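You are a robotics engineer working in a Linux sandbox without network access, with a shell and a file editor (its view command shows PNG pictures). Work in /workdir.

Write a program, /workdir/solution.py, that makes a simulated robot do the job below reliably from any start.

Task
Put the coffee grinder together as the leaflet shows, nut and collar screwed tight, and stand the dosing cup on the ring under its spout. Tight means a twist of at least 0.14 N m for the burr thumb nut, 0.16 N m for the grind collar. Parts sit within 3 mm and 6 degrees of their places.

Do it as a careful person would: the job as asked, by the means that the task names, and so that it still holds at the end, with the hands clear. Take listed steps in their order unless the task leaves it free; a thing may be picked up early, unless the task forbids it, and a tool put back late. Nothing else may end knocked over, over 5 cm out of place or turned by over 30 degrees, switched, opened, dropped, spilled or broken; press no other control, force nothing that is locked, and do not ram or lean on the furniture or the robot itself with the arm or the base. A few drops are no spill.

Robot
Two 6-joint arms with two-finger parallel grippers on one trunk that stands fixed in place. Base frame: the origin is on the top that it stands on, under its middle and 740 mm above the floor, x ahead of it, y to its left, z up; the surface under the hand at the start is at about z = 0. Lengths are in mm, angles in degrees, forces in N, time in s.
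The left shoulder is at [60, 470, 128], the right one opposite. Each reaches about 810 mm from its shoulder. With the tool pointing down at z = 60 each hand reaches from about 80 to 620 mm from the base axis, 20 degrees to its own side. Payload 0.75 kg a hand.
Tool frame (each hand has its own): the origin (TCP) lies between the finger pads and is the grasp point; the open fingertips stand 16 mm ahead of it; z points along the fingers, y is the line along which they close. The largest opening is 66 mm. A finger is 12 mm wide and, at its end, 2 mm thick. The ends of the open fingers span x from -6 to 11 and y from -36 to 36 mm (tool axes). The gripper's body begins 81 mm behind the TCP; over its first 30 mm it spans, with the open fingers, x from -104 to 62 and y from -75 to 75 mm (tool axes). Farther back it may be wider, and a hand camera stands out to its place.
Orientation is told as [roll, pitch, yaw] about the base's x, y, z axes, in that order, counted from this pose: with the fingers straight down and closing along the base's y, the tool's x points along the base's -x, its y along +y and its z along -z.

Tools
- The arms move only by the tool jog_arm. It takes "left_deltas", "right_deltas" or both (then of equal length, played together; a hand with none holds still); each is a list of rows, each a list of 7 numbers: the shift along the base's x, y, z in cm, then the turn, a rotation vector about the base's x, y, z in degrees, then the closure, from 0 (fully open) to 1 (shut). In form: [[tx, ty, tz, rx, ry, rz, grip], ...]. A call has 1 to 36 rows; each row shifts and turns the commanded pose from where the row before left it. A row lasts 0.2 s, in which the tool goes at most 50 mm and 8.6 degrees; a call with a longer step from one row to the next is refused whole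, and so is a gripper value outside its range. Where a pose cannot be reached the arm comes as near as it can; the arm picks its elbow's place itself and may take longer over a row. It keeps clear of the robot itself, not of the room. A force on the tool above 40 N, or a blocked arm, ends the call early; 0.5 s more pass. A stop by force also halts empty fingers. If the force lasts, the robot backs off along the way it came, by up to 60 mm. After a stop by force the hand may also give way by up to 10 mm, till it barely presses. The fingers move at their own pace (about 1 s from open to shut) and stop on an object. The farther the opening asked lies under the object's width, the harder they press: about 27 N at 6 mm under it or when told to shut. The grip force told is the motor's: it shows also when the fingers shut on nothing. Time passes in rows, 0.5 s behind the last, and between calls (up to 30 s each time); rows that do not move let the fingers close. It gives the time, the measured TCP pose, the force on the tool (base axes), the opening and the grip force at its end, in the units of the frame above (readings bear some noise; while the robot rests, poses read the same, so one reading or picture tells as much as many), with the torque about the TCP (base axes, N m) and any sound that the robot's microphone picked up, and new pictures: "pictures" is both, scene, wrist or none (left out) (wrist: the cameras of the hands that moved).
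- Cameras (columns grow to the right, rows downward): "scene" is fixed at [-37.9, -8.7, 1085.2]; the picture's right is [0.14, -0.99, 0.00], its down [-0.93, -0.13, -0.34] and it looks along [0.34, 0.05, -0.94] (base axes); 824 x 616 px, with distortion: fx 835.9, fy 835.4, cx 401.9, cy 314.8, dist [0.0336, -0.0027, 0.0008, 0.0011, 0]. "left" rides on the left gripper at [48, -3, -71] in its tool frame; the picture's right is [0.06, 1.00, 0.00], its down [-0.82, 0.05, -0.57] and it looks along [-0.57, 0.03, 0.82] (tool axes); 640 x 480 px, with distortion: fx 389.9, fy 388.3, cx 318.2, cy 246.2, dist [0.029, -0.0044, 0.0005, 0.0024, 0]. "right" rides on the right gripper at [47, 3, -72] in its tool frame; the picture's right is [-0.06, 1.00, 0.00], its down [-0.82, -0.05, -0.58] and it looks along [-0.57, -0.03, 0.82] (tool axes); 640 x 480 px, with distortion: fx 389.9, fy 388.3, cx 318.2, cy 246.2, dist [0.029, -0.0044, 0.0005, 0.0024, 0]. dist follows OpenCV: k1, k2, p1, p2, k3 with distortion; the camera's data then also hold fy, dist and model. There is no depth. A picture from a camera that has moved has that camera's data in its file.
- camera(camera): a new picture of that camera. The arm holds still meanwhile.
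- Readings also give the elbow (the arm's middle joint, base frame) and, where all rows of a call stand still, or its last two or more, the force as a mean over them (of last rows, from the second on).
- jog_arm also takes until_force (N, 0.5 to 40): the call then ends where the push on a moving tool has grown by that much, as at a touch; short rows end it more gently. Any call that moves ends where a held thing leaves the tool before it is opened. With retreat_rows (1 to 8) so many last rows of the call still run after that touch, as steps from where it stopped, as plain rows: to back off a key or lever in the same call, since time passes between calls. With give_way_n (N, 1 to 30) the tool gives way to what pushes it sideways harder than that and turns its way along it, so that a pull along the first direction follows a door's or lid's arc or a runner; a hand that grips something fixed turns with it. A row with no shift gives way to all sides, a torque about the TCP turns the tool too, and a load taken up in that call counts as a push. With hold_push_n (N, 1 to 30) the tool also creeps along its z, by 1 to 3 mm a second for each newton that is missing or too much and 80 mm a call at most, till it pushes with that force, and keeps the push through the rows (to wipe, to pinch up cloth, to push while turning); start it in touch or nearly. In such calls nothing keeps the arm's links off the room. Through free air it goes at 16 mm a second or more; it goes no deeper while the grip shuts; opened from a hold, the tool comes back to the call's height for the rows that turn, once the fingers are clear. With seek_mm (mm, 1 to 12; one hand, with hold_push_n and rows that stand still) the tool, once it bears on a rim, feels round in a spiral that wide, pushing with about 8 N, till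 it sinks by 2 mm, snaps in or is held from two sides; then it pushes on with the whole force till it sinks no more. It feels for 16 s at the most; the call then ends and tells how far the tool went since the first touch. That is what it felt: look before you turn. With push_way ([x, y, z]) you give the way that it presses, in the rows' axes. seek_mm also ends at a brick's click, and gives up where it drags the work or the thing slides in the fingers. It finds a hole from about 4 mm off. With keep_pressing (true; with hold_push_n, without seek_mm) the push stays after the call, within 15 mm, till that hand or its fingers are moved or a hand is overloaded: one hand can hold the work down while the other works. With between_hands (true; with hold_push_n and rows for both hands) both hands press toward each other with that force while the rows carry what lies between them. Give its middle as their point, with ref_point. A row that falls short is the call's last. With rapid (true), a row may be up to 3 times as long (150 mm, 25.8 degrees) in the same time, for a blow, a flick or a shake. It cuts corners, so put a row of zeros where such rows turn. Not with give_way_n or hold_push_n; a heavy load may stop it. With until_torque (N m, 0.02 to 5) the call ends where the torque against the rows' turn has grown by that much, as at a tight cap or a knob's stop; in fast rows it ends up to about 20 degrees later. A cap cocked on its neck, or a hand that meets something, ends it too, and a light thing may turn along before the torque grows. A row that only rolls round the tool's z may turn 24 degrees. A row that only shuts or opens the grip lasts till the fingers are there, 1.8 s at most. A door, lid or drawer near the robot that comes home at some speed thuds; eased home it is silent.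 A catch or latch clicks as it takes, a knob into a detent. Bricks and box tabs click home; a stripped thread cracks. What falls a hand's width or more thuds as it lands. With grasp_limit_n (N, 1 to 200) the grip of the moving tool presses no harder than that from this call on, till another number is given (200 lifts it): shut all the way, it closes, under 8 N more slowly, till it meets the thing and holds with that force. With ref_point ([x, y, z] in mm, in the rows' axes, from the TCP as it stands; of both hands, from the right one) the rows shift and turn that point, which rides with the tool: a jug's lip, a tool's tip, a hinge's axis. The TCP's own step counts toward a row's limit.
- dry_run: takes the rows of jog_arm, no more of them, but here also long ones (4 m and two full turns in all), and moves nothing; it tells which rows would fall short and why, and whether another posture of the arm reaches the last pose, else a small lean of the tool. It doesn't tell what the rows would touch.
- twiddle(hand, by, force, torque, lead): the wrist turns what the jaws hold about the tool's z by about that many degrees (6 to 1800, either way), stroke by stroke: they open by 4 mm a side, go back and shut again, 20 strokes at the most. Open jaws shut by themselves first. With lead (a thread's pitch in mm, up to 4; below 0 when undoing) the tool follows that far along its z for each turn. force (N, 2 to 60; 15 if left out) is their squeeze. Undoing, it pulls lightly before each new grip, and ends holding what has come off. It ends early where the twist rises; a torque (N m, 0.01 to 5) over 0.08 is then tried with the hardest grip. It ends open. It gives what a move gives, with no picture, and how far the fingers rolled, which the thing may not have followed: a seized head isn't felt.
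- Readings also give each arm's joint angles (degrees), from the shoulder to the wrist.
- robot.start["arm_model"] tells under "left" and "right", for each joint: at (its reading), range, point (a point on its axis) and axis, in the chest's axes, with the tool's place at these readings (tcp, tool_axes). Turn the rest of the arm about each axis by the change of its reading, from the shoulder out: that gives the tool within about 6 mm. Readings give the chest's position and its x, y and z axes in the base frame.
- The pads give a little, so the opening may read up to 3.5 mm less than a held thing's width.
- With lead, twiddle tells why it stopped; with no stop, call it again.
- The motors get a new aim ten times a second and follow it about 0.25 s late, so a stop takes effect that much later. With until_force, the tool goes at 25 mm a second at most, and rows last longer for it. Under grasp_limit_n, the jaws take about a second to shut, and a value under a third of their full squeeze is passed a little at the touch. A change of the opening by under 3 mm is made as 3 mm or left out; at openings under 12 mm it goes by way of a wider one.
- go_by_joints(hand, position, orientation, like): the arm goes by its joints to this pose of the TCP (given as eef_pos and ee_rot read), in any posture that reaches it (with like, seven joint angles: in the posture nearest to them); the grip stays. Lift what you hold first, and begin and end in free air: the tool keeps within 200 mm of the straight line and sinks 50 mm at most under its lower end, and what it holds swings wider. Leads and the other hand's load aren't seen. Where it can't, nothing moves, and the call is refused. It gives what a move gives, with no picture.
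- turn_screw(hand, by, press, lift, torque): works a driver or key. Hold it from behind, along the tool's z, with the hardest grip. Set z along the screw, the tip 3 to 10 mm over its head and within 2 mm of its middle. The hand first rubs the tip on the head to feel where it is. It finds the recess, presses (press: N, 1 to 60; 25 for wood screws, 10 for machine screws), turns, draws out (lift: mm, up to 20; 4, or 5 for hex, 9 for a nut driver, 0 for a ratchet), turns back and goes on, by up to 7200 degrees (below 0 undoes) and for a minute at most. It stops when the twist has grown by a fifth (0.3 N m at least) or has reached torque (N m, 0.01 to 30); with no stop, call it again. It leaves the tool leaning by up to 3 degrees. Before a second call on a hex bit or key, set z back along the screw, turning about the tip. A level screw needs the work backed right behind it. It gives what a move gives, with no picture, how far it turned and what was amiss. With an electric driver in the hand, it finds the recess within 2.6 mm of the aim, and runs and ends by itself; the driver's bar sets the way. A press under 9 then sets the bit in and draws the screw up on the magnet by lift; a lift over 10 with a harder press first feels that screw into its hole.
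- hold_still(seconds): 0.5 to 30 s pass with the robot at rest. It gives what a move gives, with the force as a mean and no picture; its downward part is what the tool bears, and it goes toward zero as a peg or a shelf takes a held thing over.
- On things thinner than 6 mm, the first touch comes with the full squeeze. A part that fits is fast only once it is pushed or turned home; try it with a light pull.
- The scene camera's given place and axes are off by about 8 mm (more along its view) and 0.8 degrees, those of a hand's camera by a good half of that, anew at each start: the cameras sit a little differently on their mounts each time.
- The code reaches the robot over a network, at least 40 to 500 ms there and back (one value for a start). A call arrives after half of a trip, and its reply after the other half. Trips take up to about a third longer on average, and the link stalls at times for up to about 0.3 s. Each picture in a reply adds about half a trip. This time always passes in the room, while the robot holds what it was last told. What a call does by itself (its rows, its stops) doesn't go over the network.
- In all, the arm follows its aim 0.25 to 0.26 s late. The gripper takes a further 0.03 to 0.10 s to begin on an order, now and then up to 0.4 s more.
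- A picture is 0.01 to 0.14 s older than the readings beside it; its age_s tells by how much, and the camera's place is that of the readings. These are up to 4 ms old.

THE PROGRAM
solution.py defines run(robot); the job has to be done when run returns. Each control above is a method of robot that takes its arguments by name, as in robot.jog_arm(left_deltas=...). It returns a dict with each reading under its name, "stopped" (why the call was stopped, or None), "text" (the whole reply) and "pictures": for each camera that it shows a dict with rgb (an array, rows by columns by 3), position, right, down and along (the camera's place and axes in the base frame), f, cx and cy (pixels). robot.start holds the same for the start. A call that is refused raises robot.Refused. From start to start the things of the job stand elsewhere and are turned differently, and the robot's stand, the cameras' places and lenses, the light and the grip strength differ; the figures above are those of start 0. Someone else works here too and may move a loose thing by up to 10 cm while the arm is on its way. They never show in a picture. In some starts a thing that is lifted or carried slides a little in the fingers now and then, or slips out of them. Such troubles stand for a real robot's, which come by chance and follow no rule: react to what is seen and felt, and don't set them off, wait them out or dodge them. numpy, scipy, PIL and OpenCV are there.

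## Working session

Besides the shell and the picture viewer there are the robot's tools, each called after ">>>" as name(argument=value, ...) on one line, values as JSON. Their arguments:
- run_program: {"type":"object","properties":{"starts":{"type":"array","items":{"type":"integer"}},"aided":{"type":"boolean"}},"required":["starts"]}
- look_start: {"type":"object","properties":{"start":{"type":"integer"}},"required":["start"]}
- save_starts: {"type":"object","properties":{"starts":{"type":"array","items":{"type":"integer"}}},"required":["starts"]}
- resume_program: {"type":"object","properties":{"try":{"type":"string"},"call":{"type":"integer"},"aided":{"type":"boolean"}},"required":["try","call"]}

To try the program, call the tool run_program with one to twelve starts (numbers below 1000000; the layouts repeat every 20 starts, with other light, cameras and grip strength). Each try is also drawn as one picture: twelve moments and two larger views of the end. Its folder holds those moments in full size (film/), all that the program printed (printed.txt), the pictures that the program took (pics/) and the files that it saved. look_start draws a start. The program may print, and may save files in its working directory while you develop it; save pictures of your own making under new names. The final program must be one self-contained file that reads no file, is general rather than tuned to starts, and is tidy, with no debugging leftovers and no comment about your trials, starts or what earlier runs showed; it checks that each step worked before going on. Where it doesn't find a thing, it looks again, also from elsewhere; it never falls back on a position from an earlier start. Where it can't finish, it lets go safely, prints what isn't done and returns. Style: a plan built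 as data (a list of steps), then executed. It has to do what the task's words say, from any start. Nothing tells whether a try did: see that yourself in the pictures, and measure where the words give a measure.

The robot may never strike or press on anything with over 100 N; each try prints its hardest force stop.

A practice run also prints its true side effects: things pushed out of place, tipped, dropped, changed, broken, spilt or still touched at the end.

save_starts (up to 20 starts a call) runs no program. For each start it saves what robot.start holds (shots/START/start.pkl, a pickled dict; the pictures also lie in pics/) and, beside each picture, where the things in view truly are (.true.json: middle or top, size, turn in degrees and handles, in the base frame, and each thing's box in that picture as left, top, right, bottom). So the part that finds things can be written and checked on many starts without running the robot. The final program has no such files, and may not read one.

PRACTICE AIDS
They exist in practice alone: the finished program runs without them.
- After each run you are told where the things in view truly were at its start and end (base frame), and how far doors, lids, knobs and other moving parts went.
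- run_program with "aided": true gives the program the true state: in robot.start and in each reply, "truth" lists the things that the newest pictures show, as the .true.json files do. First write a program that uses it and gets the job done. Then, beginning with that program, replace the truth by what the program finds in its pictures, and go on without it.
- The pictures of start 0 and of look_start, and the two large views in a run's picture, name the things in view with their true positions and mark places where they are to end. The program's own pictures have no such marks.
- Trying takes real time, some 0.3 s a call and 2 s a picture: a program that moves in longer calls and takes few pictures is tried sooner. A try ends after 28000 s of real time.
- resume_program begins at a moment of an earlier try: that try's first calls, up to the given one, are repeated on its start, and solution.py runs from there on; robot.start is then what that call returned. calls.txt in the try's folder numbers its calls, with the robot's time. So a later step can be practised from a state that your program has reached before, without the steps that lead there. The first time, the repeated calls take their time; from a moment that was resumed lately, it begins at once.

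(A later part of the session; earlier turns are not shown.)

```bash
cd /workdir; cat src/30_vision.py src/40_world.py
```

```text
# ---------------------------------------------------------------- fitting edge models to pictures

class Picture:
    """A wrist picture with the joint angles of both arms at that time."""
    TONES = np.float32([[.33, .33, .33], [-.5, 1, -.5], [.45, 0, -.45]])
    BINS = 8

    def __init__(self, data, hand, joints):
        self.rgb, self.hand, self.joints = data["rgb"], hand, joints
        self.focal = np.array([data["f"], data["fy"]])
        self.middle = np.array([data["cx"], data["cy"]])
        self.lens = np.array(data["dist"])
        self.free = np.ones(self.rgb.shape[:2], np.uint8)

    @cached_property
    def tone(self):
        """Log brightness, greenness and warmth."""
        return np.log(cv2.GaussianBlur(np.float32(self.rgb), (0, 0), .7) + 30) @ self.TONES.T

    @cached_property
    def texture(self):
        return self.tone[..., 0] - cv2.GaussianBlur(self.tone[..., 0], (0, 0), 3)

    @cached_property
    def ridges(self):
        """How well each pixel bears out an edge, for each direction of the edge's normal."""
        gx, gy = (cv2.Sobel(self.tone, cv2.CV_32F, *order, scale=1 / 8) for order in ((1, 0), (0, 1)))
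        xx, xy, yy = (gx * gx).sum(2), (gx * gy).sum(2), (gy * gy).sum(2)
        maps = []
        for angle in np.arange(self.BINS) * 2 * np.pi / self.BINS:
            aligned = np.maximum((xx - yy) * float(np.cos(angle)) + 2 * xy * float(np.sin(angle)), 0)
            strength = (aligned / (xx + yy + .025 ** 2)) ** 2
            maps.append(np.uint8(255 * cv2.GaussianBlur(strength, (0, 0), 1)) * self.free)
        return np.array(maps)

    @cached_property
    def table_tone(self):
        """The tones that the bare table would have, on a coarse grid."""
        tones = self.tone[4::8, 4::8]
        green = (tones[..., 1] > .06) & (abs(tones[..., 2]) < .1) & (self.free[4::8, 4::8] > 0)
        usual = np.median(tones[green] if green.any() else tones.reshape(-1, 3), axis=0)
        weight = np.float32(np.dstack([green & (abs(tones[..., 0] - usual[0]) < .4)] * 3))
        total, share = (cv2.GaussianBlur(image, (0, 0), 4) for image in (tones * weight, weight))
        return (total + .02 * usual) / (share + .02)

    def coloured(self, colours):
        """The pixels whose tones, counted from the table's, lie within the bounds of one of the colours."""
        tone = self.tone - cv2.resize(self.table_tone, self.free.shape[::-1])
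        return np.max([cv2.inRange(tone, *np.float64(bounds).T.copy()) for bounds in colours], axis=0) & self.free

    def project(self, points):
        depth = np.maximum(points[..., 2], 1.)
        x, y = np.clip(points[..., 0] / depth, -2, 2), np.clip(points[..., 1] / depth, -2, 2)
        r, (k1, k2, p1, p2, _) = x * x + y * y, self.lens
        gain = 1 + k1 * r + k2 * r * r
        return np.stack([x * gain + 2 * p1 * x * y + p2 * (r + 2 * x * x),
                         y * gain + p1 * (r + 2 * y * y) + 2 * p2 * x * y], -1) * self.focal + self.middle

    def rays(self, pixels):
        plain = (np.float64(pixels).reshape(-1, 1, 2) - self.middle) / self.focal
        xy = cv2.undistortPoints(plain, np.eye(3), self.lens).reshape(-1, 2)
        return unit(np.c_[xy, np.ones(len(xy))])

    def read(self, image, pixels):
        i = np.rint(pixels).astype(int)
        return image[i[..., 1].clip(0, image.shape[0] - 1), i[..., 0].clip(0, image.shape[1] - 1)]

    def usable(self, pixels):
        inside = (pixels > 3) & (pixels < np.array(self.free.shape[::-1]) - 4)
        return inside.all(-1) & (self.read(self.free, pixels) > 0)

    def hide(self, mask, points, margin):
        """Blanks the outline of these points, given in the camera's frame."""
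        points = points[points[:, 2] > 5]
        if len(points) > 2:
            hull = cv2.convexHull(np.int32(self.project(points)))
            cv2.fillPoly(mask, [hull], 0)
            cv2.polylines(mask, [hull], True, 0, 2 * margin + 1)

    def offsets(self, pixels, normals, width):
        """How far the nearest edge lies along each normal, and how far it can be trusted."""
        reach = int(2.5 * width + 1.5)
        steps = np.arange(-reach - 2., reach + 3)
        line = pixels[:, None] + steps[:, None] * normals[:, None]
        sideways = normals[:, None, ::-1] * (1, -1)
        profile = sum(cv2.remap(self.tone, np.float32(line + k * sideways), None, cv2.INTER_LINEAR,
                                borderMode=cv2.BORDER_REPLICATE) for k in (-1.5, 0, 1.5)) / 3
        slope = norm(profile[:, 2:] - profile[:, :-2]) / 2
        before, here, after = slope[:, :-2], slope[:, 1:-1], slope[:, 2:]
        peak = (here > before) & (here >= after) & self.usable(line[:, 2:-2])
        place = steps[2:-2] + peak * (before - after) / np.minimum(before - 2 * here + after, -1e-9) / 2
        weight = (peak * here ** 2 / (here ** 2 + .03 ** 2) * np.sqrt(here / .1).clip(0, 1.5)
                  * np.exp(-.5 * (place / width) ** 2))
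        total = weight.sum(1)
        return (weight * place).sum(1) / (total + 1e-12), total / (total + .15)


RAY_STEPS = np.cumsum(np.linspace(.6, 9, 50))


def unhidden(rows, pose, blockers):
    """The rows whose points, given in the frame of a pose, no (shape, pose) pair hides from the camera."""
    for blocker, where in blockers:
        start = apply(inv(where) @ pose, rows[:, :3])
        towards = inv(where)[:3, 3] - start
        way, length = unit(towards), norm(towards)
        closest = ((blocker.centre - start) * way).sum(1).clip(0, length)
        near = np.flatnonzero(norm(start + closest[:, None] * way - blocker.centre) < blocker.radius)
        if len(near):
            steps = np.maximum(closest[near] - blocker.radius, 0)[:, None] + RAY_STEPS
            steps = np.minimum(steps, length[near, None])[:, :int(12 + 3.2 * blocker.radius ** .5)]
            gaps = blocker.distance(start[near, None] + steps[..., None] * way[near, None])
            hit = (gaps < np.minimum(.06 * steps * (where is not pose), 2.5) - .25).any(1)
            rows = np.delete(rows, near[hit], axis=0)
    return rows[apply(pose, rows[:, :3])[:, 2] > 20]


def visible_edges(shape, pose, others):
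    itself = [] if isinstance(shape, Coil) else [(shape, pose)]
    return unhidden(shape.edges(inv(pose)[:3, 3]), pose, itself + list(others))


def imaged(picture, pose, lines):
    """The pixels of edges and their normals in the picture."""
    pixels = picture.project(apply(pose, lines[:, :3]))
    along = unit(picture.project(apply(pose, lines[:, :3] + .1 * lines[:, 3:])) - pixels)
    return pixels, along[:, ::-1] * (1, -1)


def pixel_slopes(picture, pose, points, normals):
    """How far points move along the normals in the picture for a twist of their body."""
    seen = apply(pose, points)
    scaled = normals * picture.focal / seen[:, 2:]
    slope = np.c_[scaled, -(scaled * seen[:, :2]).sum(1) / seen[:, 2]] @ pose[:3, :3]
    return np.hstack([slope, np.cross(points, slope)])


@dataclass
class Fit:
    """A pose in the camera's frame; the picture asks for rows @ twist = values."""
    pose: np.ndarray
    rows: np.ndarray
    values: np.ndarray
    support: float
    count: int
    surprise: float

    @property
    def merit(self):
        return self.support - .003 * self.surprise ** 2


def slide(picture, shape, pose, covariance, others):
    """Shifts the outline over the picture, as far as the covariance allows, to where it fits best."""
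    lines = visible_edges(shape, pose, others)
    if len(lines) < 12:
        return 0, pose
    pixels, normals = imaged(picture, pose, lines[::1 + len(lines) // 160])
    slopes = pixel_slopes(picture, pose, np.tile(shape.centre, (2, 1)), np.eye(2))
    doubt = slopes @ covariance @ slopes.T + .25 * np.eye(2)
    span = np.minimum(3.5 * np.sqrt(np.diag(doubt)), 70).astype(int) // 2
    moves = 2 * np.array(list(product(*(range(-s, s + 1) for s in span))))
    bins = np.rint(np.arctan2(normals[:, 1], normals[:, 0]) * picture.BINS / np.pi).astype(int) % picture.BINS
    at = np.rint(pixels).astype(int) + moves[:, None]
    height, width = picture.free.shape
    found = picture.ridges[bins, at[..., 1].clip(0, height - 1), at[..., 0].clip(0, width - 1)]
    usable = picture.usable(at)
    score = (found * usable).sum(1) / 255 / (usable.sum(1) + .15 * len(pixels) + 5)
    score -= .004 * ((moves @ np.linalg.inv(doubt)) * moves).sum(1)
    best = score.argmax()
    return score[best], pose @ exp(covariance @ slopes.T @ np.linalg.solve(doubt, moves[best]))


def winding(picture, coil, pose, others):
    """From 0.5 to 1: how plainly a coil's turns show. Also 1 where the picture cannot resolve them."""
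    points = unhidden(coil.front(inv(pose)[:3, 3]), pose, others)
    pixels = picture.project(apply(pose, points[:, :3]))
    usable = picture.usable(pixels)
    pitch = norm(np.subtract(*picture.project(apply(pose, [coil.centre, coil.centre + coil.PITCH * Z]))))
    if pitch < 4.5 or usable.sum() < 40:
        return 1
    waves = np.tanh(5 * picture.read(picture.texture, pixels)) * np.exp(1j * points[:, 3])
    return min(.5 + 6 * abs(waves[usable].mean()), 1)


def refine(picture, shape, pose, expected, covariance, others):
    """Draws the edges of a shape onto those of the picture."""
    prior = np.linalg.inv(covariance)
    for step, width in enumerate((3, 3, 2, 2, 1.4, 1.4, 1, 1, .8, .8, .8, .8)):
        if step in (0, 4, 8):
            lines = visible_edges(shape, pose, others)
            lines = lines[picture.usable(imaged(picture, pose, lines)[0])]
            if len(lines) < 12:
                return None
        pixels, normals = imaged(picture, pose, lines)
        offsets, trust = picture.offsets(pixels, normals, width)
        slopes = pixel_slopes(picture, pose, lines[:, :3], normals)
        weighted = slopes.T * trust / (.4 ** 2 * (1 + len(lines) / 40))
        information, pull = weighted @ slopes, weighted @ offsets
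        departure = log(inv(expected) @ pose)
        twist = np.linalg.solve(information + prior, pull - prior @ departure)
        pose = pose @ exp(twist)
    size, axes = np.linalg.eigh(information)
    root = np.sqrt(np.maximum(size, 1e-9))
    support = trust.mean() * (winding(picture, shape, pose, others) if isinstance(shape, Coil) else 1)
    return Fit(pose, (axes * root).T, axes.T @ (pull - information @ twist) / root,
               support, len(lines), float(np.sqrt(departure @ prior @ departure)))


def locate(picture, shape, guesses, covariance, others=(), keep=2):
    """The best fit that the guessed poses lead to, or None."""
    slid = sorted(((*slide(picture, shape, guess, covariance, others), guess) for guess in guesses),
                  key=lambda entry: -entry[0])
    fits = [refine(picture, shape, pose, guess, covariance, others) for _, pose, guess in slid[:keep]]
    return max(filter(None, fits), key=lambda fit: fit.merit, default=None)


class Likeness:
    """How a held part looked in its hand's camera: the fine texture at points of its surface."""
    SLIDES = np.array(list(product(np.arange(-5, 5.1, .8), [0], np.arange(-9, 9.1, .6), range(-24, 25, 3))))
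    NUDGES = np.array(list(product((0, -1, 1), repeat=4))) * (1, .5, 1, 4)

    def __init__(self, picture, shape, pose, pivot):
        self.pose, self.pivot = pose, pivot
        outline = picture.project(apply(pose, shape.skin))
        pixels = np.stack(np.meshgrid(*np.linspace(outline.min(0), outline.max(0), 64).T), -1).reshape(-1, 2)
        rays = picture.rays(pixels) @ pose[:3, :3]
        points = np.tile(inv(pose)[:3, 3], (len(rays), 1))
        for _ in range(25):
            points += rays * np.minimum(shape.distance(points), 50)[:, None]
        points = points[(shape.distance(points) < .2) & picture.usable(pixels)]
        self.points = np.random.default_rng(0).permutation(points)
        self.texture = self.sample(picture, np.zeros((1, 4)), None)[0]

    def drop_hidden(self, others):
        rows = unhidden(np.c_[self.points, self.texture], self.pose, others)
        self.points, self.texture = rows[:, :3], rows[:, 3]

    def motions(self, slides):
        """A slide is a shift in the part's frame and a turn about the line between the pads."""
        T = np.tile(np.eye(4), (len(slides), 1, 1))
        T[:, :3, :3] = Rotation.from_rotvec(slides[:, 3:] * DEG * Y).as_matrix()
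        T[:, :3, 3] = slides[:, :3] + self.pivot
        return T @ shift(-self.pivot)

    def sample(self, picture, slides, count):
        poses = self.pose @ self.motions(slides)
        pixels = picture.project(self.points[:count] @ poses[:, :3, :3].swapaxes(1, 2) + poses[:, None, :3, 3])
        return np.tanh(5 * cv2.remap(picture.texture, np.float32(pixels), None, cv2.INTER_LINEAR))

    def merits(self, picture, slides, count=None):
        then = unit(self.texture[:count])
        agreement = [unit(self.sample(picture, some, count)) @ then for some in np.array_split(slides, 1 + len(slides) // 400)]
        return np.concatenate(agreement) - .02 * norm(slides * (2, 3, .5, .3))

    def track(self, picture):
        """The likeliest slide since then, its merit, and the merit of no slide at all."""
        results = []
        for slide in [np.zeros(4), *self.SLIDES[np.argsort(-self.merits(picture, self.SLIDES, 400))[:4]]]:
            for step in (.4, .4, .2, .2, .1):
                merits = self.merits(picture, slide + step * self.NUDGES)
                slide = slide + step * self.NUDGES[merits.argmax()]
            results.append((slide, merits.max()))
        return *max(results, key=itemgetter(1)), self.merits(picture, np.zeros((1, 4)))[0]


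# ---------------------------------------------------------------- the map

SHOVED, SEATED, LOOSE = spread(4, .01, .01, 2), spread(.7, 1, 1, .01), spread(3.5, 4, 5, .01)


class Place:
    """One stay of a thing: its pose in the world, or in the tool frame of the hand that holds it.

    sigma tells how well the pose was known at first, and drift how the thing may stray from it later.
    """

    def __init__(self, shape, pose, sigma, drift=SHOVED, hand=None):
        self.shape, self.pose, self.expected = shape, pose, pose
        self.sigma, self.drift, self.hand, self.likeness = sigma, drift, hand, None


@dataclass(eq=False)
class Thing:
    """A thing with its colours; a part also has the height and width at which it is pinched."""
    name: str
    shape: object
    colours: list
    pinch: float = 0
    width: float = 0
    squeeze: float = 200
    place: Place = None
    last_spot: np.ndarray = field(default_factory=lambda: np.zeros(3))
    misses: tuple = ()

    @property
    def middle(self):
        return apply(self.place.pose, self.shape.centre)

    def put(self, pose, sigma, drift=SHOVED, hand=None):
        self.place = Place(self.shape, pose, sigma, drift, hand)
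        return self

    def hold(self, hand, pose, shift_sigma, pivot_sigma):
        self.put(pose, np.array([shift_sigma, .25, shift_sigma, .6 * DEG, pivot_sigma * DEG, 1e-4]), None, hand)


def inventory():
    """The things, in the order in which they are sought. A colour bounds brightness, greenness and warmth."""
    red = (-2, 1), (-1, -.24), (.1, 1)
    white = (.15, 1), (-.16, -.05), (-.02, .12)
    pine = (-.2, 1), (-.15, -.02), (.13, .32)
    blue = (-2, 1), (-.3, .05), (-1, -.14)
    black = (-3, -.55), (-.2, -.01), (-.07, .07)
    oak = (-.6, 1), (-.15, -.01), (.17, .4)
    amber = (-1.1, -.25), (-.15, .01), (.08, .32)
    brass = (-1, 1), (.02, .4), (.2, .7)
    steel = (-.9, 1), (-.2, -.05), (-.06, .06)
    dim = (-2, -.22), (-.2, .04), (-.06, .06)
    return [
        Thing("grinder", Grinder(), [red]),
        Thing("leaflet", Leaflet(), [white]),
        Thing("ring burr", RING, [blue], pinch=25.5, width=57.5),
        Thing("collar", COLLAR, [black], pinch=44.5, width=57.5),
        Thing("lid", LID, [oak], pinch=19, width=17.7),
        Thing("spring block", Box([0, 0, 8], [75, 22, 8], 1), [pine]),
        Thing("hopper", HOPPER, [amber], pinch=56, width=57.5, squeeze=15),
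        Thing("cup", CUP, [steel], pinch=42, width=54, squeeze=15),
        Thing("thumb nut", NUT, [brass], pinch=8.5, width=19.9),
        Thing("cone burr", CONE, [steel, dim], pinch=26, width=17.7),
        *(Thing(f"spring {number}", SPRING, [steel], pinch=20, width=9.6) for number in (1, 2, 3)),
    ]


@dataclass
class Sight:
    hand: str
    joints: dict
    place: Place
    pose: np.ndarray
    rows: np.ndarray
    values: np.ndarray


class World:
    """The things and the rigs, adjusted together to everything that the cameras have seen."""
    JITTER = spread(.25, .25, .05, .05)

    def __init__(self):
        self.rigs = {hand: Rig(hand) for hand in SIDE}
        self.things, self.sights = {thing.name: thing for thing in inventory()}, []
        self.slots = {hand: 18 * i + np.arange(18) for i, hand in enumerate(SIDE)}
        self.covariance = np.diag(np.tile(Rig.SIGMA, 2) ** 2)
        self.grinder, self.wall = self.things["grinder"], 640

    def pose(self, place, joints):
        return self.rigs[place.hand].tool(joints[place.hand]) @ place.pose if place.hand else place.pose

    def camera(self, picture):
        rig = self.rigs[picture.hand]
        return rig.tool(picture.joints[picture.hand]) @ rig.mount

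    def predict(self, hand, joints, place):
        """A place's pose in a camera's frame, and its slopes for the errors of both rigs."""
        rig, slopes = self.rigs[hand], np.zeros((6, 36))
        if place.hand == hand:
            seen = inv(rig.mount) @ place.pose
        else:
            pose, (tool, twists) = self.pose(place, joints), rig.twists(joints[hand])
            seen, into = inv(tool @ rig.mount) @ pose, adjoint(inv(pose))
            slopes[:, self.slots[hand][:12]] = -into @ twists
            if place.hand:
                slopes[:, self.slots[place.hand][:12]] = into @ self.rigs[place.hand].twists(joints[place.hand])[1]
        slopes[:, self.slots[hand][12:]] = -adjoint(inv(seen))
        return seen, slopes

    def noise(self, hand, place, seen):
        """What a single picture may differ by from the map, through the readings and the shape's flaws."""
        shape, flaw = place.shape, place.shape.flaw
        sizing = np.r_[shape.centre - inv(seen)[:3, 3], 0, 0, 0] * flaw / shape.widest
        jitter = adjoint(inv(seen)) * self.JITTER * (place.hand != hand)
        misfit = adjoint(shift(shape.centre)) * spread(flaw / 1.5, flaw * 2, 70 * flaw / shape.radius, .1)
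        return np.outer(sizing, sizing) + jitter @ jitter.T + misfit @ misfit.T

    def expect(self, picture, place):
        """Where a place should be in the camera's frame, with the covariance of that."""
        seen, slopes = self.predict(picture.hand, picture.joints, place)
        if place in self.slots:
            index, slopes = np.r_[:36, self.slots[place]], np.hstack([slopes, np.eye(6)])
            doubt = slopes @ self.covariance[np.ix_(index, index)] @ slopes.T
        else:
            doubt = slopes @ self.covariance[:36, :36] @ slopes.T + np.diag(place.sigma ** 2)
        return seen, 2 * doubt + self.noise(picture.hand, place, seen)

    def known(self, *but):
        return [thing for thing in self.things.values() if thing.place and thing not in but]

    def blockers(self, picture, but):
        view = inv(self.camera(picture))
        return [(thing.shape, view @ self.pose(thing.place, picture.joints)) for thing in self.known(but)]

    def record(self, picture, place, fit):
        noise = self.noise(picture.hand, place, fit.pose)
        whiten = np.linalg.inv(np.linalg.cholesky(np.eye(6) + fit.rows @ noise @ fit.rows.T))
        self.sights.append(Sight(picture.hand, picture.joints, place, fit.pose,
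                                 whiten @ fit.rows, whiten @ fit.values))
        if place not in self.slots:
            self.slots[place] = len(self.covariance) + np.arange(6)
            self.covariance = block_diag(self.covariance, np.diag(place.sigma ** 2))

    def adjust(self, rounds=2):
        """Robust Gauss-Newton steps over all rigs and places."""
        places = list(self.slots)[2:]
        weight = np.concatenate([Rig.SIGMA] * 2 + [place.sigma for place in places]) ** -2.
        for _ in range(rounds):
            departure = np.concatenate([rig.errors for rig in self.rigs.values()]
                                       + [log(inv(place.expected) @ place.pose) for place in places])
            normal, pull = np.diag(weight), -weight * departure
            for sight in self.sights:
                seen, slopes = self.predict(sight.hand, sight.joints, sight.place)
                miss = sight.values - sight.rows @ log(inv(sight.pose) @ seen)
                rows, index = sight.rows @ np.hstack([slopes, np.eye(6)]), np.r_[:36, self.slots[sight.place]]
                trust = 1 / np.sqrt(1 + miss @ miss / 9)
                normal[np.ix_(index, index)] += trust * rows.T @ rows
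                pull[index] += trust * rows.T @ miss
            self.covariance = np.linalg.inv(normal)
            step = self.covariance @ pull
            for hand, rig in self.rigs.items():
                rig.correct(rig.errors + step[self.slots[hand]])
            for place in places:
                place.pose = place.pose @ exp(step[self.slots[place]])

    def fit(self, picture, thing, place=None):
        """Fits a thing's edges near where it is expected; None if too little of it shows."""
        seen, covariance = self.expect(picture, place or thing.place)
        return locate(picture, thing.shape, [seen], covariance, self.blockers(picture, thing))

    def sight(self, picture, thing, least=.5):
        """Enters a picture of a thing in the map; returns the fit, or None if there is no good one."""
        fit = self.fit(picture, thing)
        if fit is None or fit.support < least:
            return None
        self.record(picture, thing.place, fit)
        return fit

    def follow(self, picture, thing):
        """Corrects the map by a picture of a thing. True: it shows; False: it is gone; None: no telling."""
        old = thing.place
        if old.hand == picture.hand:
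            return self.follow_load(picture, thing)
        places = [old] if old.drift is None else [old, Place(thing.shape, old.pose, old.drift, old.drift)]
        options = [(fit, place) for place in places if (fit := self.fit(picture, thing, place))]
        note("     follow", picture.hand, thing.name, [(round(f.support, 2), round(f.surprise, 1), f.count) for f, _ in options])
        if not options:
            return None
        fit, place = max(options, key=lambda option: option[0].merit + .05 * (option[1] is old))
        if fit.support < .5:
            return None if fit.support > .36 or fit.count < 25 else False
        thing.place = place
        self.record(picture, place, fit)
        self.adjust(1 + (place is not old))
        note("       moved" if place is not old else "       same", log(inv(places[-1].expected) @ place.pose) / [1, 1, 1, DEG, DEG, DEG])
        return True

    def follow_load(self, picture, part):
        """Follows a part in the camera's own hand, where it looks the same for as long as it does not slide."""
        old, steady = part.place, False
        if old.likeness:
            old.likeness.drop_hidden(self.blockers(picture, part))
        if old.likeness and len(old.likeness.points) > 50:
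            slide, merit, unmoved = old.likeness.track(picture)
            steady = .12 < merit < unmoved + .1
            note("     track" if steady else "     SLID", part.name, slide, merit, unmoved)
            if not steady:
                doubt = .4 * norm(slide * (1, 1, .6, .2)) + 12 * max(.35 - merit, 0)
                motion = old.likeness.motions(slide[None] * (merit > .5))[0]
                part.hold(old.hand, old.pose @ motion, .5 + doubt, 1 + 2 * doubt)
        if not steady and not isinstance(part.shape, Coil) and self.sight(picture, part):
            self.adjust()
        seen = self.predict(picture.hand, picture.joints, part.place)[0]
        part.place.likeness = Likeness(picture, part.shape, seen, part.pinch * Z)
        return steady
```

```bash
cd /workdir; cat src/50_motion.py src/55_finding.py
```

```text
# ---------------------------------------------------------------- keeping clear

FULL_OPENING, LIFT, BACK = 66, 45, 32
GRIPPER_BODY = np.array([*product((-32, -2, 28), (-75, -50, -25, 0, 25, 50, 75), (-81, -108)),
                         *product((-106, -80, -55), (-23, 0, 23), (-99, -145)),
                         *product((42, 62), (-10, 10), (-72, -102))], float)
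CUBE = np.array(list(product((-1, 1), repeat=3)))


def finger_points(opening):
    fingers = Fingers(opening)
    sections = [fingers.corners(side, depth) for side in (1, -1)
                for depth in (0, 4, 8, 13, 19, 26, 34, 43, 53, 65, 80)]
    return np.vstack(sections + [(corners + np.roll(corners, 1, 0)) / 2 for corners in sections])


def limb_balls(frames):
    """Centres and radii of balls that cover an arm up to its gripper."""
    shoulder, elbow, wrist, tool = (frames[i][..., None, :3, 3] for i in (0, 2, 3, 5))
    share = np.linspace(0, 1, 7)[1:, None]
    centres = [shoulder + (elbow - shoulder) * share, elbow + (wrist - elbow) * share,
               wrist + (tool - wrist) * share[:2]]
    return np.concatenate(centres, -2), np.r_[[55] * 6, [45] * 8]


ARM_FOOT = Turned([(0, 0), (110, 0), (110, 20), (72, 20), (72, 85), (56, 85), (56, 160), (0, 160)], [], [])
PEDESTAL = Turned([(0, 0), (52, 0), (52, 52), (46, 52), (46, 80), (32, 80), (32, 112), (0, 112)], [], [])
FIXTURES = [(PEDESTAL, np.eye(4)), (Box([0, 0, 400], [18, 18, 400], 18), shift(100 * Z) @ turn(Y, -25))]
FIXTURES += [(shape, shift([60, 470 * side, 0])) for side in SIDE.values()
             for shape in (ARM_FOOT, Box([-130, 0, 35], [75, 75, 35], 5))]


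class Room:
    """Distances from one arm, with its load, to all else that is known."""

    def __init__(self, world, hand, joints, opening, ignore=()):
        self.rig, self.wall = world.rigs[hand], world.wall
        things = world.known(*ignore)
        load = [apply(t.place.pose, t.shape.skin) for t in things if t.place.hand == hand]
        self.points = np.vstack([GRIPPER_BODY, finger_points(opening)] + load)
        self.padding = 5. * (np.arange(len(self.points)) < len(GRIPPER_BODY))
        self.solids = FIXTURES + [(t.shape, world.pose(t.place, joints)) for t in things if t.place.hand != hand]
        other = opposite(hand)
        frames = world.rigs[other].frames(joints[other])
        centres, radii = limb_balls(frames)
        self.balls = np.vstack([centres, apply(frames[-1], [(-50, 0, -100), (0, 0, -100), (0, 0, -25)])])
        self.radii = np.r_[radii, 85, 95, 60]

    def distance(self, points):
        """From points to the wall and to the things on the table."""
        gap = self.wall - points[..., 0]
        squares = (points * points).sum(-1)
        for shape, pose in self.solids:
            centre = apply(pose, shape.centre)
            near = squares - 2 * points @ centre + centre @ centre < (shape.radius + 90) ** 2
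            if near.any():
                gap[near] = np.minimum(gap[near], shape.distance(apply(inv(pose), points[near])))
        return gap

    def clearance(self, postures):
        frames = self.rig.frames(np.atleast_2d(postures))
        tool, hand = frames[-1], len(self.points)
        centres, sizes = limb_balls(frames)
        points = self.points @ tool[:, :3, :3].swapaxes(1, 2) + tool[:, None, :3, 3]
        points, radii = np.concatenate([points, centres[:, 3:]], 1), np.r_[self.padding, sizes[3:]]
        gap = np.minimum(points[..., 2], self.distance(points))
        few = np.r_[:len(GRIPPER_BODY):2, len(GRIPPER_BODY):hand:11, hand:len(radii)]
        gap[:, few] = np.minimum(gap[:, few], (norm(points[:, few, None] - self.balls) - self.radii).min(-1))
        upper_arm = norm(points[:, few[few < hand], None] - centres[:, None, :5]).min(-1) - 45
        off_axis = norm(frames[3][:, :2, 3] - self.rig.shoulder[:2]) - 40
        return np.min([(gap - radii).min(1), upper_arm.min(1), off_axis], axis=0).clip(max=50)

    def passable(self, a, b, margin):
        count = 2 + int(abs(b - a) @ (550, 550, 450, 220, 220, 110) / max(margin, 8))
        return self.clearance(np.linspace(a, b, count)).min() >= margin

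    def route(self, start, goal, margin=25):
        """Postures that lead from start to goal, found by growing a tree from each end."""
        margin = min(margin, self.clearance([start, goal]).min() - 3)
        dice, trees = np.random.default_rng(0), ([[start]], [[goal]])
        raised = np.array([0, -25, -10, 0, 0, 0]) * DEG
        if self.passable(start, goal, margin):
            return [goal]
        for attempt in range(300):
            middle = start + (goal - start) * dice.random() + raised * dice.random()
            via = np.clip(middle + dice.normal(size=6) * min(5 + attempt, 35) * DEG, *JOINT_RANGE)
            if self.clearance(via)[0] < 30:
                continue
            links = []
            for tree in trees:
                nearest = sorted(tree, key=lambda path: len(path) + norm(path[-1] - via))[:3]
                links.append(next((path for path in nearest if self.passable(path[-1], via, margin)), None))
                if links[-1]:
                    tree.append(links[-1] + [via])
            if all(links):
                return links[0][1:] + [via] + links[1][::-1]
        raise Trouble("no free way for the arm")


def opposite(hand):
    return "left" if hand == "right" else "right"


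# ---------------------------------------------------------------- moving an arm

RESTING = {hand: np.array([-15 * side, -32, 103, 0, 109, 0]) * DEG for hand, side in SIDE.items()}


class Arm:
    """One arm. Its joints stick: each comes to rest short of its aim, by an amount that is learnt."""

    def __init__(self, hand, cell):
        self.hand, self.cell, self.rig = hand, cell, cell.world.rigs[hand]
        self.closure, self.snags = 0., []
        self.lag = np.c_[[0, -.15, -.4, 0, 0, 0], [.15, .53, .38, .14, .24, .17]] * DEG
        self.lag_doubt = np.tile(np.diag([.3, .06]) ** 2 * DEG ** 2, (6, 1, 1))
        self.aim, self.anchored = self.lead(self.q, 0), False

    def reading(self, name):
        return self.cell.reply[f"{self.hand}_{name}"]

    @property
    def q(self):
        rotation = Rotation.from_euler("xyz", self.reading("ee_rot"), degrees=True).as_matrix()
        return posture(frame(rotation * (-1, 1, -1), self.reading("eef_pos") - self.rig.shoulder))

    @property
    def tool(self):
        return self.rig.tool(self.q)

    @property
    def opening(self):
        return self.reading("width")

    @property
    def other(self):
        return self.cell.arms[opposite(self.hand)]

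    @property
    def load(self):
        return next((thing for thing in self.cell.world.known() if thing.place.hand == self.hand), None)

    def grips(self, part):
        return -4 < self.opening - part.width < 2

    def joints(self, pose):
        q = self.rig.joints(pose)
        if not np.isfinite(q).all():
            raise Trouble(f"the {self.hand} arm cannot reach that far")
        return q

    def rows(self, aims, pace):
        """Rows of jog_arm through these aims, and the aim after each."""
        rows, after, last = [], [], self.aim
        for aim in aims:
            count = 1
            while True:
                steps = np.linspace(last, aim, count + 1)
                poses = chain(steps)[-1]
                shifts = np.diff(poses[:, :3, 3], axis=0)
                turns = Rotation.from_matrix(poses[1:, :3, :3] @ poses[:-1, :3, :3].swapaxes(1, 2)).as_rotvec() / DEG
                excess = max(norm(shifts).max() / pace, norm(turns).max() / 8.4)
                if excess <= 1:
                    break
                count = max(count + 1, int(count * excess))
            rows += np.c_[shifts / 10, turns, np.full(count, self.closure)].tolist()
            after += list(steps[1:])
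            last = aim
        return rows, after

    def play(self, aims, pace=45, **options):
        """Moves the aim through these postures; returns why the robot stopped early, or None."""
        rows, after = self.rows(aims, pace)
        for first in range(0, len(rows), 36):
            reply = self.cell.call("jog_arm", **{self.hand + "_deltas": rows[first:first + 36]}, **options)
            self.aim = after[first:first + 36][-1]
            if reply["stopped"] or "out of reach" in reply["text"]:
                note("  STOP", self.hand, reply["stopped"], [l for l in reply["text"].split("\n") if not l.startswith(("left_", "right_", "chest", "t:"))])
                self.aim, self.anchored = self.q, False
                return reply["stopped"] or "out of reach"
        return None

    def anchor(self):
        """Commands the aim outright, so that the rows count from a known pose."""
        if self.anchored:
            return
        pose = chain(self.aim)[-1]
        orientation = Rotation.from_matrix(pose[:3, :3] * (-1, 1, -1)).as_euler("xyz", degrees=True)
        like = self.aim / DEG * np.where([1, 0, 0, 1, 0, 1], -SIDE[self.hand], 1)
        with suppress(Trouble):
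            self.cell.call("go_by_joints", hand=self.hand, position=(pose[:3, 3] + self.rig.shoulder).tolist(),
                           orientation=orientation.tolist(), like=np.insert(like, 2, 0).tolist())
            self.anchored = True

    def lag_at(self, q):
        """Each joint's sag and its slack to either side; the shoulder's grow with the arm's weight on it."""
        lag = self.lag.copy()
        lag[1] += (6.7 * np.sin(q[1] + .2) + 4 * np.sin(q[1] + q[2])) * np.array([-.15, .07]) * DEG
        return lag

    def lead(self, q, heading):
        """The aim at which the joints come to rest at q when they move this way."""
        sag, slack = self.lag_at(q).T
        return q + sag + slack * np.sign(heading)

    def learn(self, before, travelled):
        q = self.q
        for joint, (moved, miss) in enumerate(zip(q - before, self.aim - self.lead(q, q - before))):
            doubt = self.lag_doubt[joint]
            doubt[0, 0] += (.005 * travelled) ** 2 + (.07 * DEG) ** 2
            if abs(moved) > .5 * DEG:
                way = np.array([1, np.sign(moved)])
                gain = doubt @ way / (way @ doubt @ way + (.2 * DEG) ** 2)
                self.lag[joint] += gain * miss
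                doubt -= np.outer(gain, way @ doubt)
        off, slack = self.aim - self.lead(q, 0), self.lag_at(q)[:, 1] + .1 * DEG
        self.lag[:, 0] += off - np.clip(off, -slack, slack)

    def push(self, path, pace=4):
        """Aims along these postures; the soft joints give way to whatever the hand meets."""
        headings = np.diff([self.q, *path], axis=0)
        aims = [self.lead(q, heading * (abs(heading) > .06 * DEG)) for q, heading in zip(path, headings)]
        stopped = self.play(aims + aims[-1:], pace)
        if stopped:
            self.snags.append(path[-1])
            raise Trouble(f"the {self.hand} arm stopped: {stopped}")

    def move(self, path, pace=45):
        """Moves through free air along these postures."""
        before = [self.q, *path]
        self.push(path, pace)
        if self.anchored:
            self.learn(before[-2], abs(path[-1] - before[0]).max())

    def line(self, pose):
        """Postures that take the tool straight to a pose."""
        start = self.tool
        way = log(inv(start) @ pose)
        count = 1 + int(norm(way[:3]) / 20 + norm(way[3:]) / (10 * DEG))
        return [self.joints(start @ exp(way * share)) for share in np.linspace(0, 1, count + 1)[1:]]

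    def glide(self, pose, pace=8):
        self.move(self.line(pose), pace)

    def settle(self, pose, point, across=.5, along=1.2, tries=12):
        """Corrects the pose until a point of the tool frame is where it should be, or something is in the way."""
        self.anchor()
        goal, lag, in_vain = apply(pose, point), self.lag.copy(), 0
        for attempt in range(tries):
            tool = self.tool
            miss = apply(tool, point) - goal
            level = abs(miss[2]) < along * (1 + attempt / 8)
            aligned = norm(log(inv(tool) @ pose)[3:]) < (1 + attempt / 4) * DEG
            if level and aligned and norm(miss[:2]) < across * (1 + attempt / 12):
                break
            if in_vain > 6.5:
                note("   BLOCKED", miss)
                self.lag = lag
                self.push([self.q])
                break
            wanted = frame((tool if aligned else pose)[:3, :3], 0)
            self.move([self.joints(shift(goal + level * miss[2] * Z - apply(wanted, point)) @ wanted)], pace=10)
            moved = norm(apply(self.tool, point) - apply(tool, point))
            in_vain = in_vain + norm(miss) if moved < .35 * norm(miss) else 0
        note("   settle", attempt, apply(self.tool, point) - goal)
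        if norm(apply(self.tool, point) - goal) > 2 + 2 * along:
            self.snags.append(self.q)
            raise Trouble(f"the {self.hand} hand does not get to the spot")

    def room(self):
        return Room(self.cell.world, self.hand, self.cell.joints, self.opening)

    def withdraw(self):
        """Backs the hand out of a tight spot, the way along which it gains the most room."""
        for _ in range(3):
            room, tool = self.room(), self.tool
            best, goal = room.clearance(self.q)[0], None
            if best >= 20:
                return
            sideways = [turn(Z, yaw)[:3, 0] for yaw in range(0, 360, 45)]
            for way in [Z, -tool[:3, 2], *(unit(Z + side) for side in sideways), *sideways]:
                path = self.rig.joints(np.array([shift(way * step) @ tool for step in (2, 5, 9, 14, 21, 30)]))
                if comfort(path).min() > -5:
                    gaps = room.clearance(path)
                    if (merit := gaps.min() + .1 * (gaps[-1] - gaps.min()) + way[2]) > best:
                        best, goal = merit, shift(30 * way) @ tool
            if goal is None:
                return
            self.glide(goal)

    def travel(self, goal):
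        self.withdraw()
        self.anchor()
        self.move(self.room().route(self.q, goal))

    def approach(self, pose):
        """Brings the hand to just behind a pose, the last stretch along its fingers."""
        near = pose @ shift(-BACK * Z)
        farther = [q for back in (28, 14) if comfort(q := self.rig.joints(near @ shift(-back * Z))) >= 0]
        self.travel(farther[0] if farther else self.joints(near))
        self.glide(near)

    def rise(self, height):
        self.glide(shift(height * Z) @ self.tool, 10)

    def rest(self):
        if abs(self.q - RESTING[self.hand]).max() > 3 * DEG:
            self.travel(RESTING[self.hand])

    def set_opening(self, opening, **options):
        closure = float(np.clip(1 - opening / FULL_OPENING, 0, 1))
        if closure != self.closure or options:
            self.closure = closure
            self.play([self.aim] * 2, **options)


class Cell:
    """The robot with its latest readings, and what is known of the things around it."""

    def __init__(self, robot):
        self.robot, self.reply, self.world = robot, robot.start, World()
        self.arms = {hand: Arm(hand, self) for hand in SIDE}

    def call(self, tool, **arguments):
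        try:
            self.reply = {**self.reply, "stopped": None, **getattr(self.robot, tool)(**arguments)}
        except self.robot.Refused as refusal:
            note("  REFUSED", tool, refusal)
            raise Trouble(f"{tool} was refused: {refusal}") from refusal
        return self.reply

    @property
    def joints(self):
        return {hand: arm.q for hand, arm in self.arms.items()}

    def snapshot(self, arm):
        arm.play([arm.aim], pictures="wrist")
        return Picture(self.reply["pictures"][arm.hand], arm.hand, self.joints)

    def picture(self, arm):
        """A new picture from an arm's camera, with the robot's own parts left out."""
        picture = self.snapshot(arm)
        view = inv(self.world.camera(picture))
        for each in self.arms.values():
            for hull in Fingers(each.opening).hulls():
                picture.hide(picture.free, apply(view @ each.tool, hull), 4)
            for centre in limb_balls(each.rig.frames(each.q))[0][:9 if each is arm else None]:
                picture.hide(picture.free, apply(view, centre + 32 * CUBE), 4)
        picture.hide(picture.free, apply(view @ arm.other.tool, GRIPPER_BODY), 4)
        return picture

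    def look(self, arm, *things):
        """Takes a picture and corrects the map by it; tells for each thing whether it shows."""
        picture = self.picture(arm)
        return [self.world.follow(picture, thing) for thing in things]


# ---------------------------------------------------------------- finding things

TABLE_DEPTH = 850
TABLE = (-.6, .4), (-.05, .05), (-.06, .06)
HIDDEN, OTHER, BARE, HIT = range(4)


def resting(shape, rest):
    """The pose of a shape that lies in this attitude on the table, with its middle over the origin."""
    skin = apply(rest, shape.skin)
    return shift(-np.r_[skin[:, :2].mean(0), 0 if upright(rest) else skin[:, 2].min() - .6]) @ rest


class Search:
    """Looks over the table for the silhouette of a shape in a thing's colour, in several pictures at once."""

    def __init__(self, world, pictures, thing, shape):
        self.shape, self.views, self.wall = shape, [], world.wall
        self.middle = shape.skin.mean(0)
        scales = np.linspace(.55, 1.45, 97)[np.random.default_rng(0).permutation(97)]
        self.probes = self.middle + scales[:, None] * (np.resize(shape.skin, (97, 3)) - self.middle)
        self.inner = scales < 1
        self.solids = FIXTURES + [(t.shape, t.place.pose) for t in world.known(thing) if not t.place.hand]
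        for picture in pictures:
            view, shown = inv(world.camera(picture)), picture.free.copy()
            for skin in (apply(pose, other.skin) for other, pose in self.solids):
                picture.hide(shown, apply(view, np.vstack([skin, skin * (1, 1, 0)])), 1)
            shown[[0, -1]] = shown[:, [0, -1]] = 0
            marks = np.where(picture.coloured(thing.colours), HIT, np.where(picture.coloured([TABLE]), BARE, OTHER))
            self.views.append((picture, view, np.uint8(marks * shown)))

    def read(self, points, widen=0):
        """What each picture shows at the points."""
        for picture, view, marks in self.views:
            seen = apply(view, points)
            marks = cv2.dilate(marks, np.ones((widen, widen))) * (marks > 0) if widen else marks
            yield picture.read(marks, picture.project(seen)) * (seen[..., 2] > 60)

    def contrast(self, poses):
        """How much more of the colour lies inside the silhouette than around it, where the table should show."""
        points = np.float32(self.probes @ poses[:, :3, :3].swapaxes(1, 2) + poses[:, None, :3, 3])
        worth = np.where(self.inner[:, None], (0, 0, 0, 1), (0, -.4, 0, -1))
        total, seen = np.zeros((2,) + points.shape[:2])
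        for marks in self.read(points):
            total, seen = total + worth[range(len(worth)), marks], seen + (marks != HIDDEN)
        return sum(total[:, part].sum(1) / (seen[:, part].sum(1) + 40) for part in (self.inner, ~self.inner))

    def polish(self, pose, step):
        for share in (.6, .6, .3, .3, .15):
            pivot = shift(apply(pose, self.middle))
            poses = np.array([shift((x * step, y * step, 0)) @ pivot @ turn(Z, yaw * 12) @ inv(pivot) @ pose
                              for x, y, yaw in product((0, -share, share), repeat=3)])
            scores = self.contrast(poses)
            pose = poses[scores.argmax()]
        return scores.max(), pose

    def best(self, rests, count, around=0 * Z, within=np.inf):
        """The likeliest poses on the table near a spot, each with its contrast."""
        step = .9 * self.shape.radius ** .5
        rests = np.array([resting(self.shape, rest) for rest in rests])
        height = np.mean([apply(rest, self.middle)[2] for rest in rests])
        area = (max(self.wall - TABLE_DEPTH + 15, -70), max(self.wall - 30, 660)), (-600, 600)
        spots = np.stack(np.meshgrid(*(np.arange(*span, step) for span in area), [height]), -1).reshape(-1, 3)
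        spots = spots[norm((spots - around)[:, :2]) < within]
        marks = np.reshape(list(self.read(np.float32(spots), widen=int(2 * step))), (len(self.views), len(spots)))
        spots = spots[(marks == HIT).sum(0) > .4 * (marks != HIDDEN).sum(0) + .3]
        for shape, pose in self.solids:
            spots = spots[shape.distance(apply(inv(pose), spots)) > 0]
        if not len(spots):
            return []
        poses = np.tile(rests, (len(spots), 1, 1, 1))
        poses[..., :2, 3] += spots[:, None, :2]
        scores = np.max([self.contrast(poses[:, k]) for k in range(0, len(rests), 1 + len(rests) // 3)], axis=0)
        poses = poses[np.argsort(-scores)[:150]].reshape(-1, 4, 4)
        scores, found = self.contrast(poses), []
        while len(found) < count and scores.max() > .05:
            pose = poses[scores.argmax()]
            found.append(self.polish(pose, step))
            near = norm(poses[:, :2, 3] - pose[:2, 3]) < 1.5 * self.shape.radius
            scores[near & (poses[:, :3, 2] @ pose[:3, 2] > .7)] = 0
        return sorted(found, key=lambda entry: -entry[0])


def showing(world, pictures, thing, place):
    """The pictures in which enough of a thing would show, those with the most first."""
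    counts = []
    for picture in pictures:
        seen = world.predict(picture.hand, picture.joints, place)[0]
        pixels = picture.project(apply(seen, thing.shape.skin))
        counts.append(picture.usable(pixels).mean() * (apply(seen, thing.shape.centre)[2] > 60))
    return [pictures[i] for i in np.argsort(counts)[::-1] if counts[i] > .3]


def sight_in_all(world, pictures, thing):
    for picture in showing(world, pictures, thing, thing.place):
        if world.sight(picture, thing, least=.6) and thing.name == "grinder":
            world.adjust()
    world.adjust()


def find_grinder(world, pictures):
    grinder, body = world.grinder, Grinder.body
    for _, pose in Search(world, pictures, grinder, body).best(body.rests[:6], 1):
        poses = [shift(apply(pose, body.centre) * (1, 1, 0)) @ turn(Z, yaw) @ shift(-body.centre * (1, 1, 0))
                 for yaw in range(0, 360, 10)]
        places = [Place(grinder.shape, pose, spread(20, .2, .2, 8)) for pose in poses]
        for picture in showing(world, pictures, grinder, places[0]):
            guesses = [world.expect(picture, place)[0] for place in places]
            fit = locate(picture, grinder.shape, guesses, world.expect(picture, places[0])[1], keep=10)
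            if fit and fit.support > .68 and fit.count > 150:
                pose = world.camera(picture) @ fit.pose
                grinder.put(shift(pose[:3, 3] * (1, 1, 0)) @ turn(Z, bearing(pose[:3, 0])), spread(40, .2, .2, 10))
                world.record(picture, grinder.place, fit)
                world.adjust(3)
                sight_in_all(world, [other for other in pictures if other is not picture], grinder)
                return True
    return False


def find_wall(world, pictures):
    """The wall stands where the table ends."""
    depths = np.arange(560, 900, 5)
    spots = np.stack(np.meshgrid(np.arange(-400, 401, 20), depths, [0]), -1)[:, :, 0, [1, 0, 2]]
    marks = np.array(list(Search(world, pictures, world.grinder, Grinder.body).read(spots)))
    lead = np.cumsum((marks == BARE).sum((0, 2)) - (marks == OTHER).sum((0, 2)))
    world.wall = depths[lead.argmax()]


def at_rest(thing, pose):
    """A place on a level top, which leaves a thing free only to shift along it and turn on it."""
    if not thing.width:
        return Place(thing.shape, pose, np.array([8, 8, 4, 1 * DEG, 1 * DEG, 3 * DEG]))
    if upright(pose):
        return Place(thing.shape, pose, spread(4, .2, .2, .01))
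    up = abs(pose[2, :3])
    sigma = np.r_[.1 + 4 * np.sqrt(1.0001 - up ** 2), (.3 + 8 * up[:2]) * DEG, 1e-4]
    return Place(thing.shape, pose, sigma, sigma)


def find(world, pictures, thing, around=0 * Z, within=np.inf):
    """Seeks a thing on the table and enters it in the map; within a range of a spot, also if it has fallen over."""
    thing.place = None
    if thing.name == "grinder":
        return find_grinder(world, pictures)
    search, rests, verdicts = Search(world, pictures, thing, thing.shape), thing.shape.rests, []
    found = search.best(rests[:1] if thing.width else rests, 5, around, within)
    if thing.width and np.isfinite(within):
        found += search.best(rests[1:], 8, around, within)
    for contrast, pose in found:
        place = at_rest(thing, pose)
        fits = list(filter(None, (world.fit(picture, thing, place)
                                  for picture in showing(world, pictures, thing, place)[:5])))
        support = sum(fit.support * fit.count for fit in fits) / (sum(fit.count for fit in fits) + 20)
        misses = sum(norm(apply(pose, thing.shape.centre) - spot) < 12 for spot in thing.misses)
        note("    ", thing.name, contrast, pose[:3, 3], pose[:3, 2], support, misses, np.array([f.support for f in fits]))
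        if support > .5 + .03 * misses ** 2 or not thing.width and contrast > .25:
            verdicts.append((support + contrast / 2 - .1 * misses + .03 * pose[2, 2], place))
    if verdicts:
        thing.place = max(verdicts, key=itemgetter(0))[1]
        sight_in_all(world, pictures, thing)
    return bool(verdicts)
```

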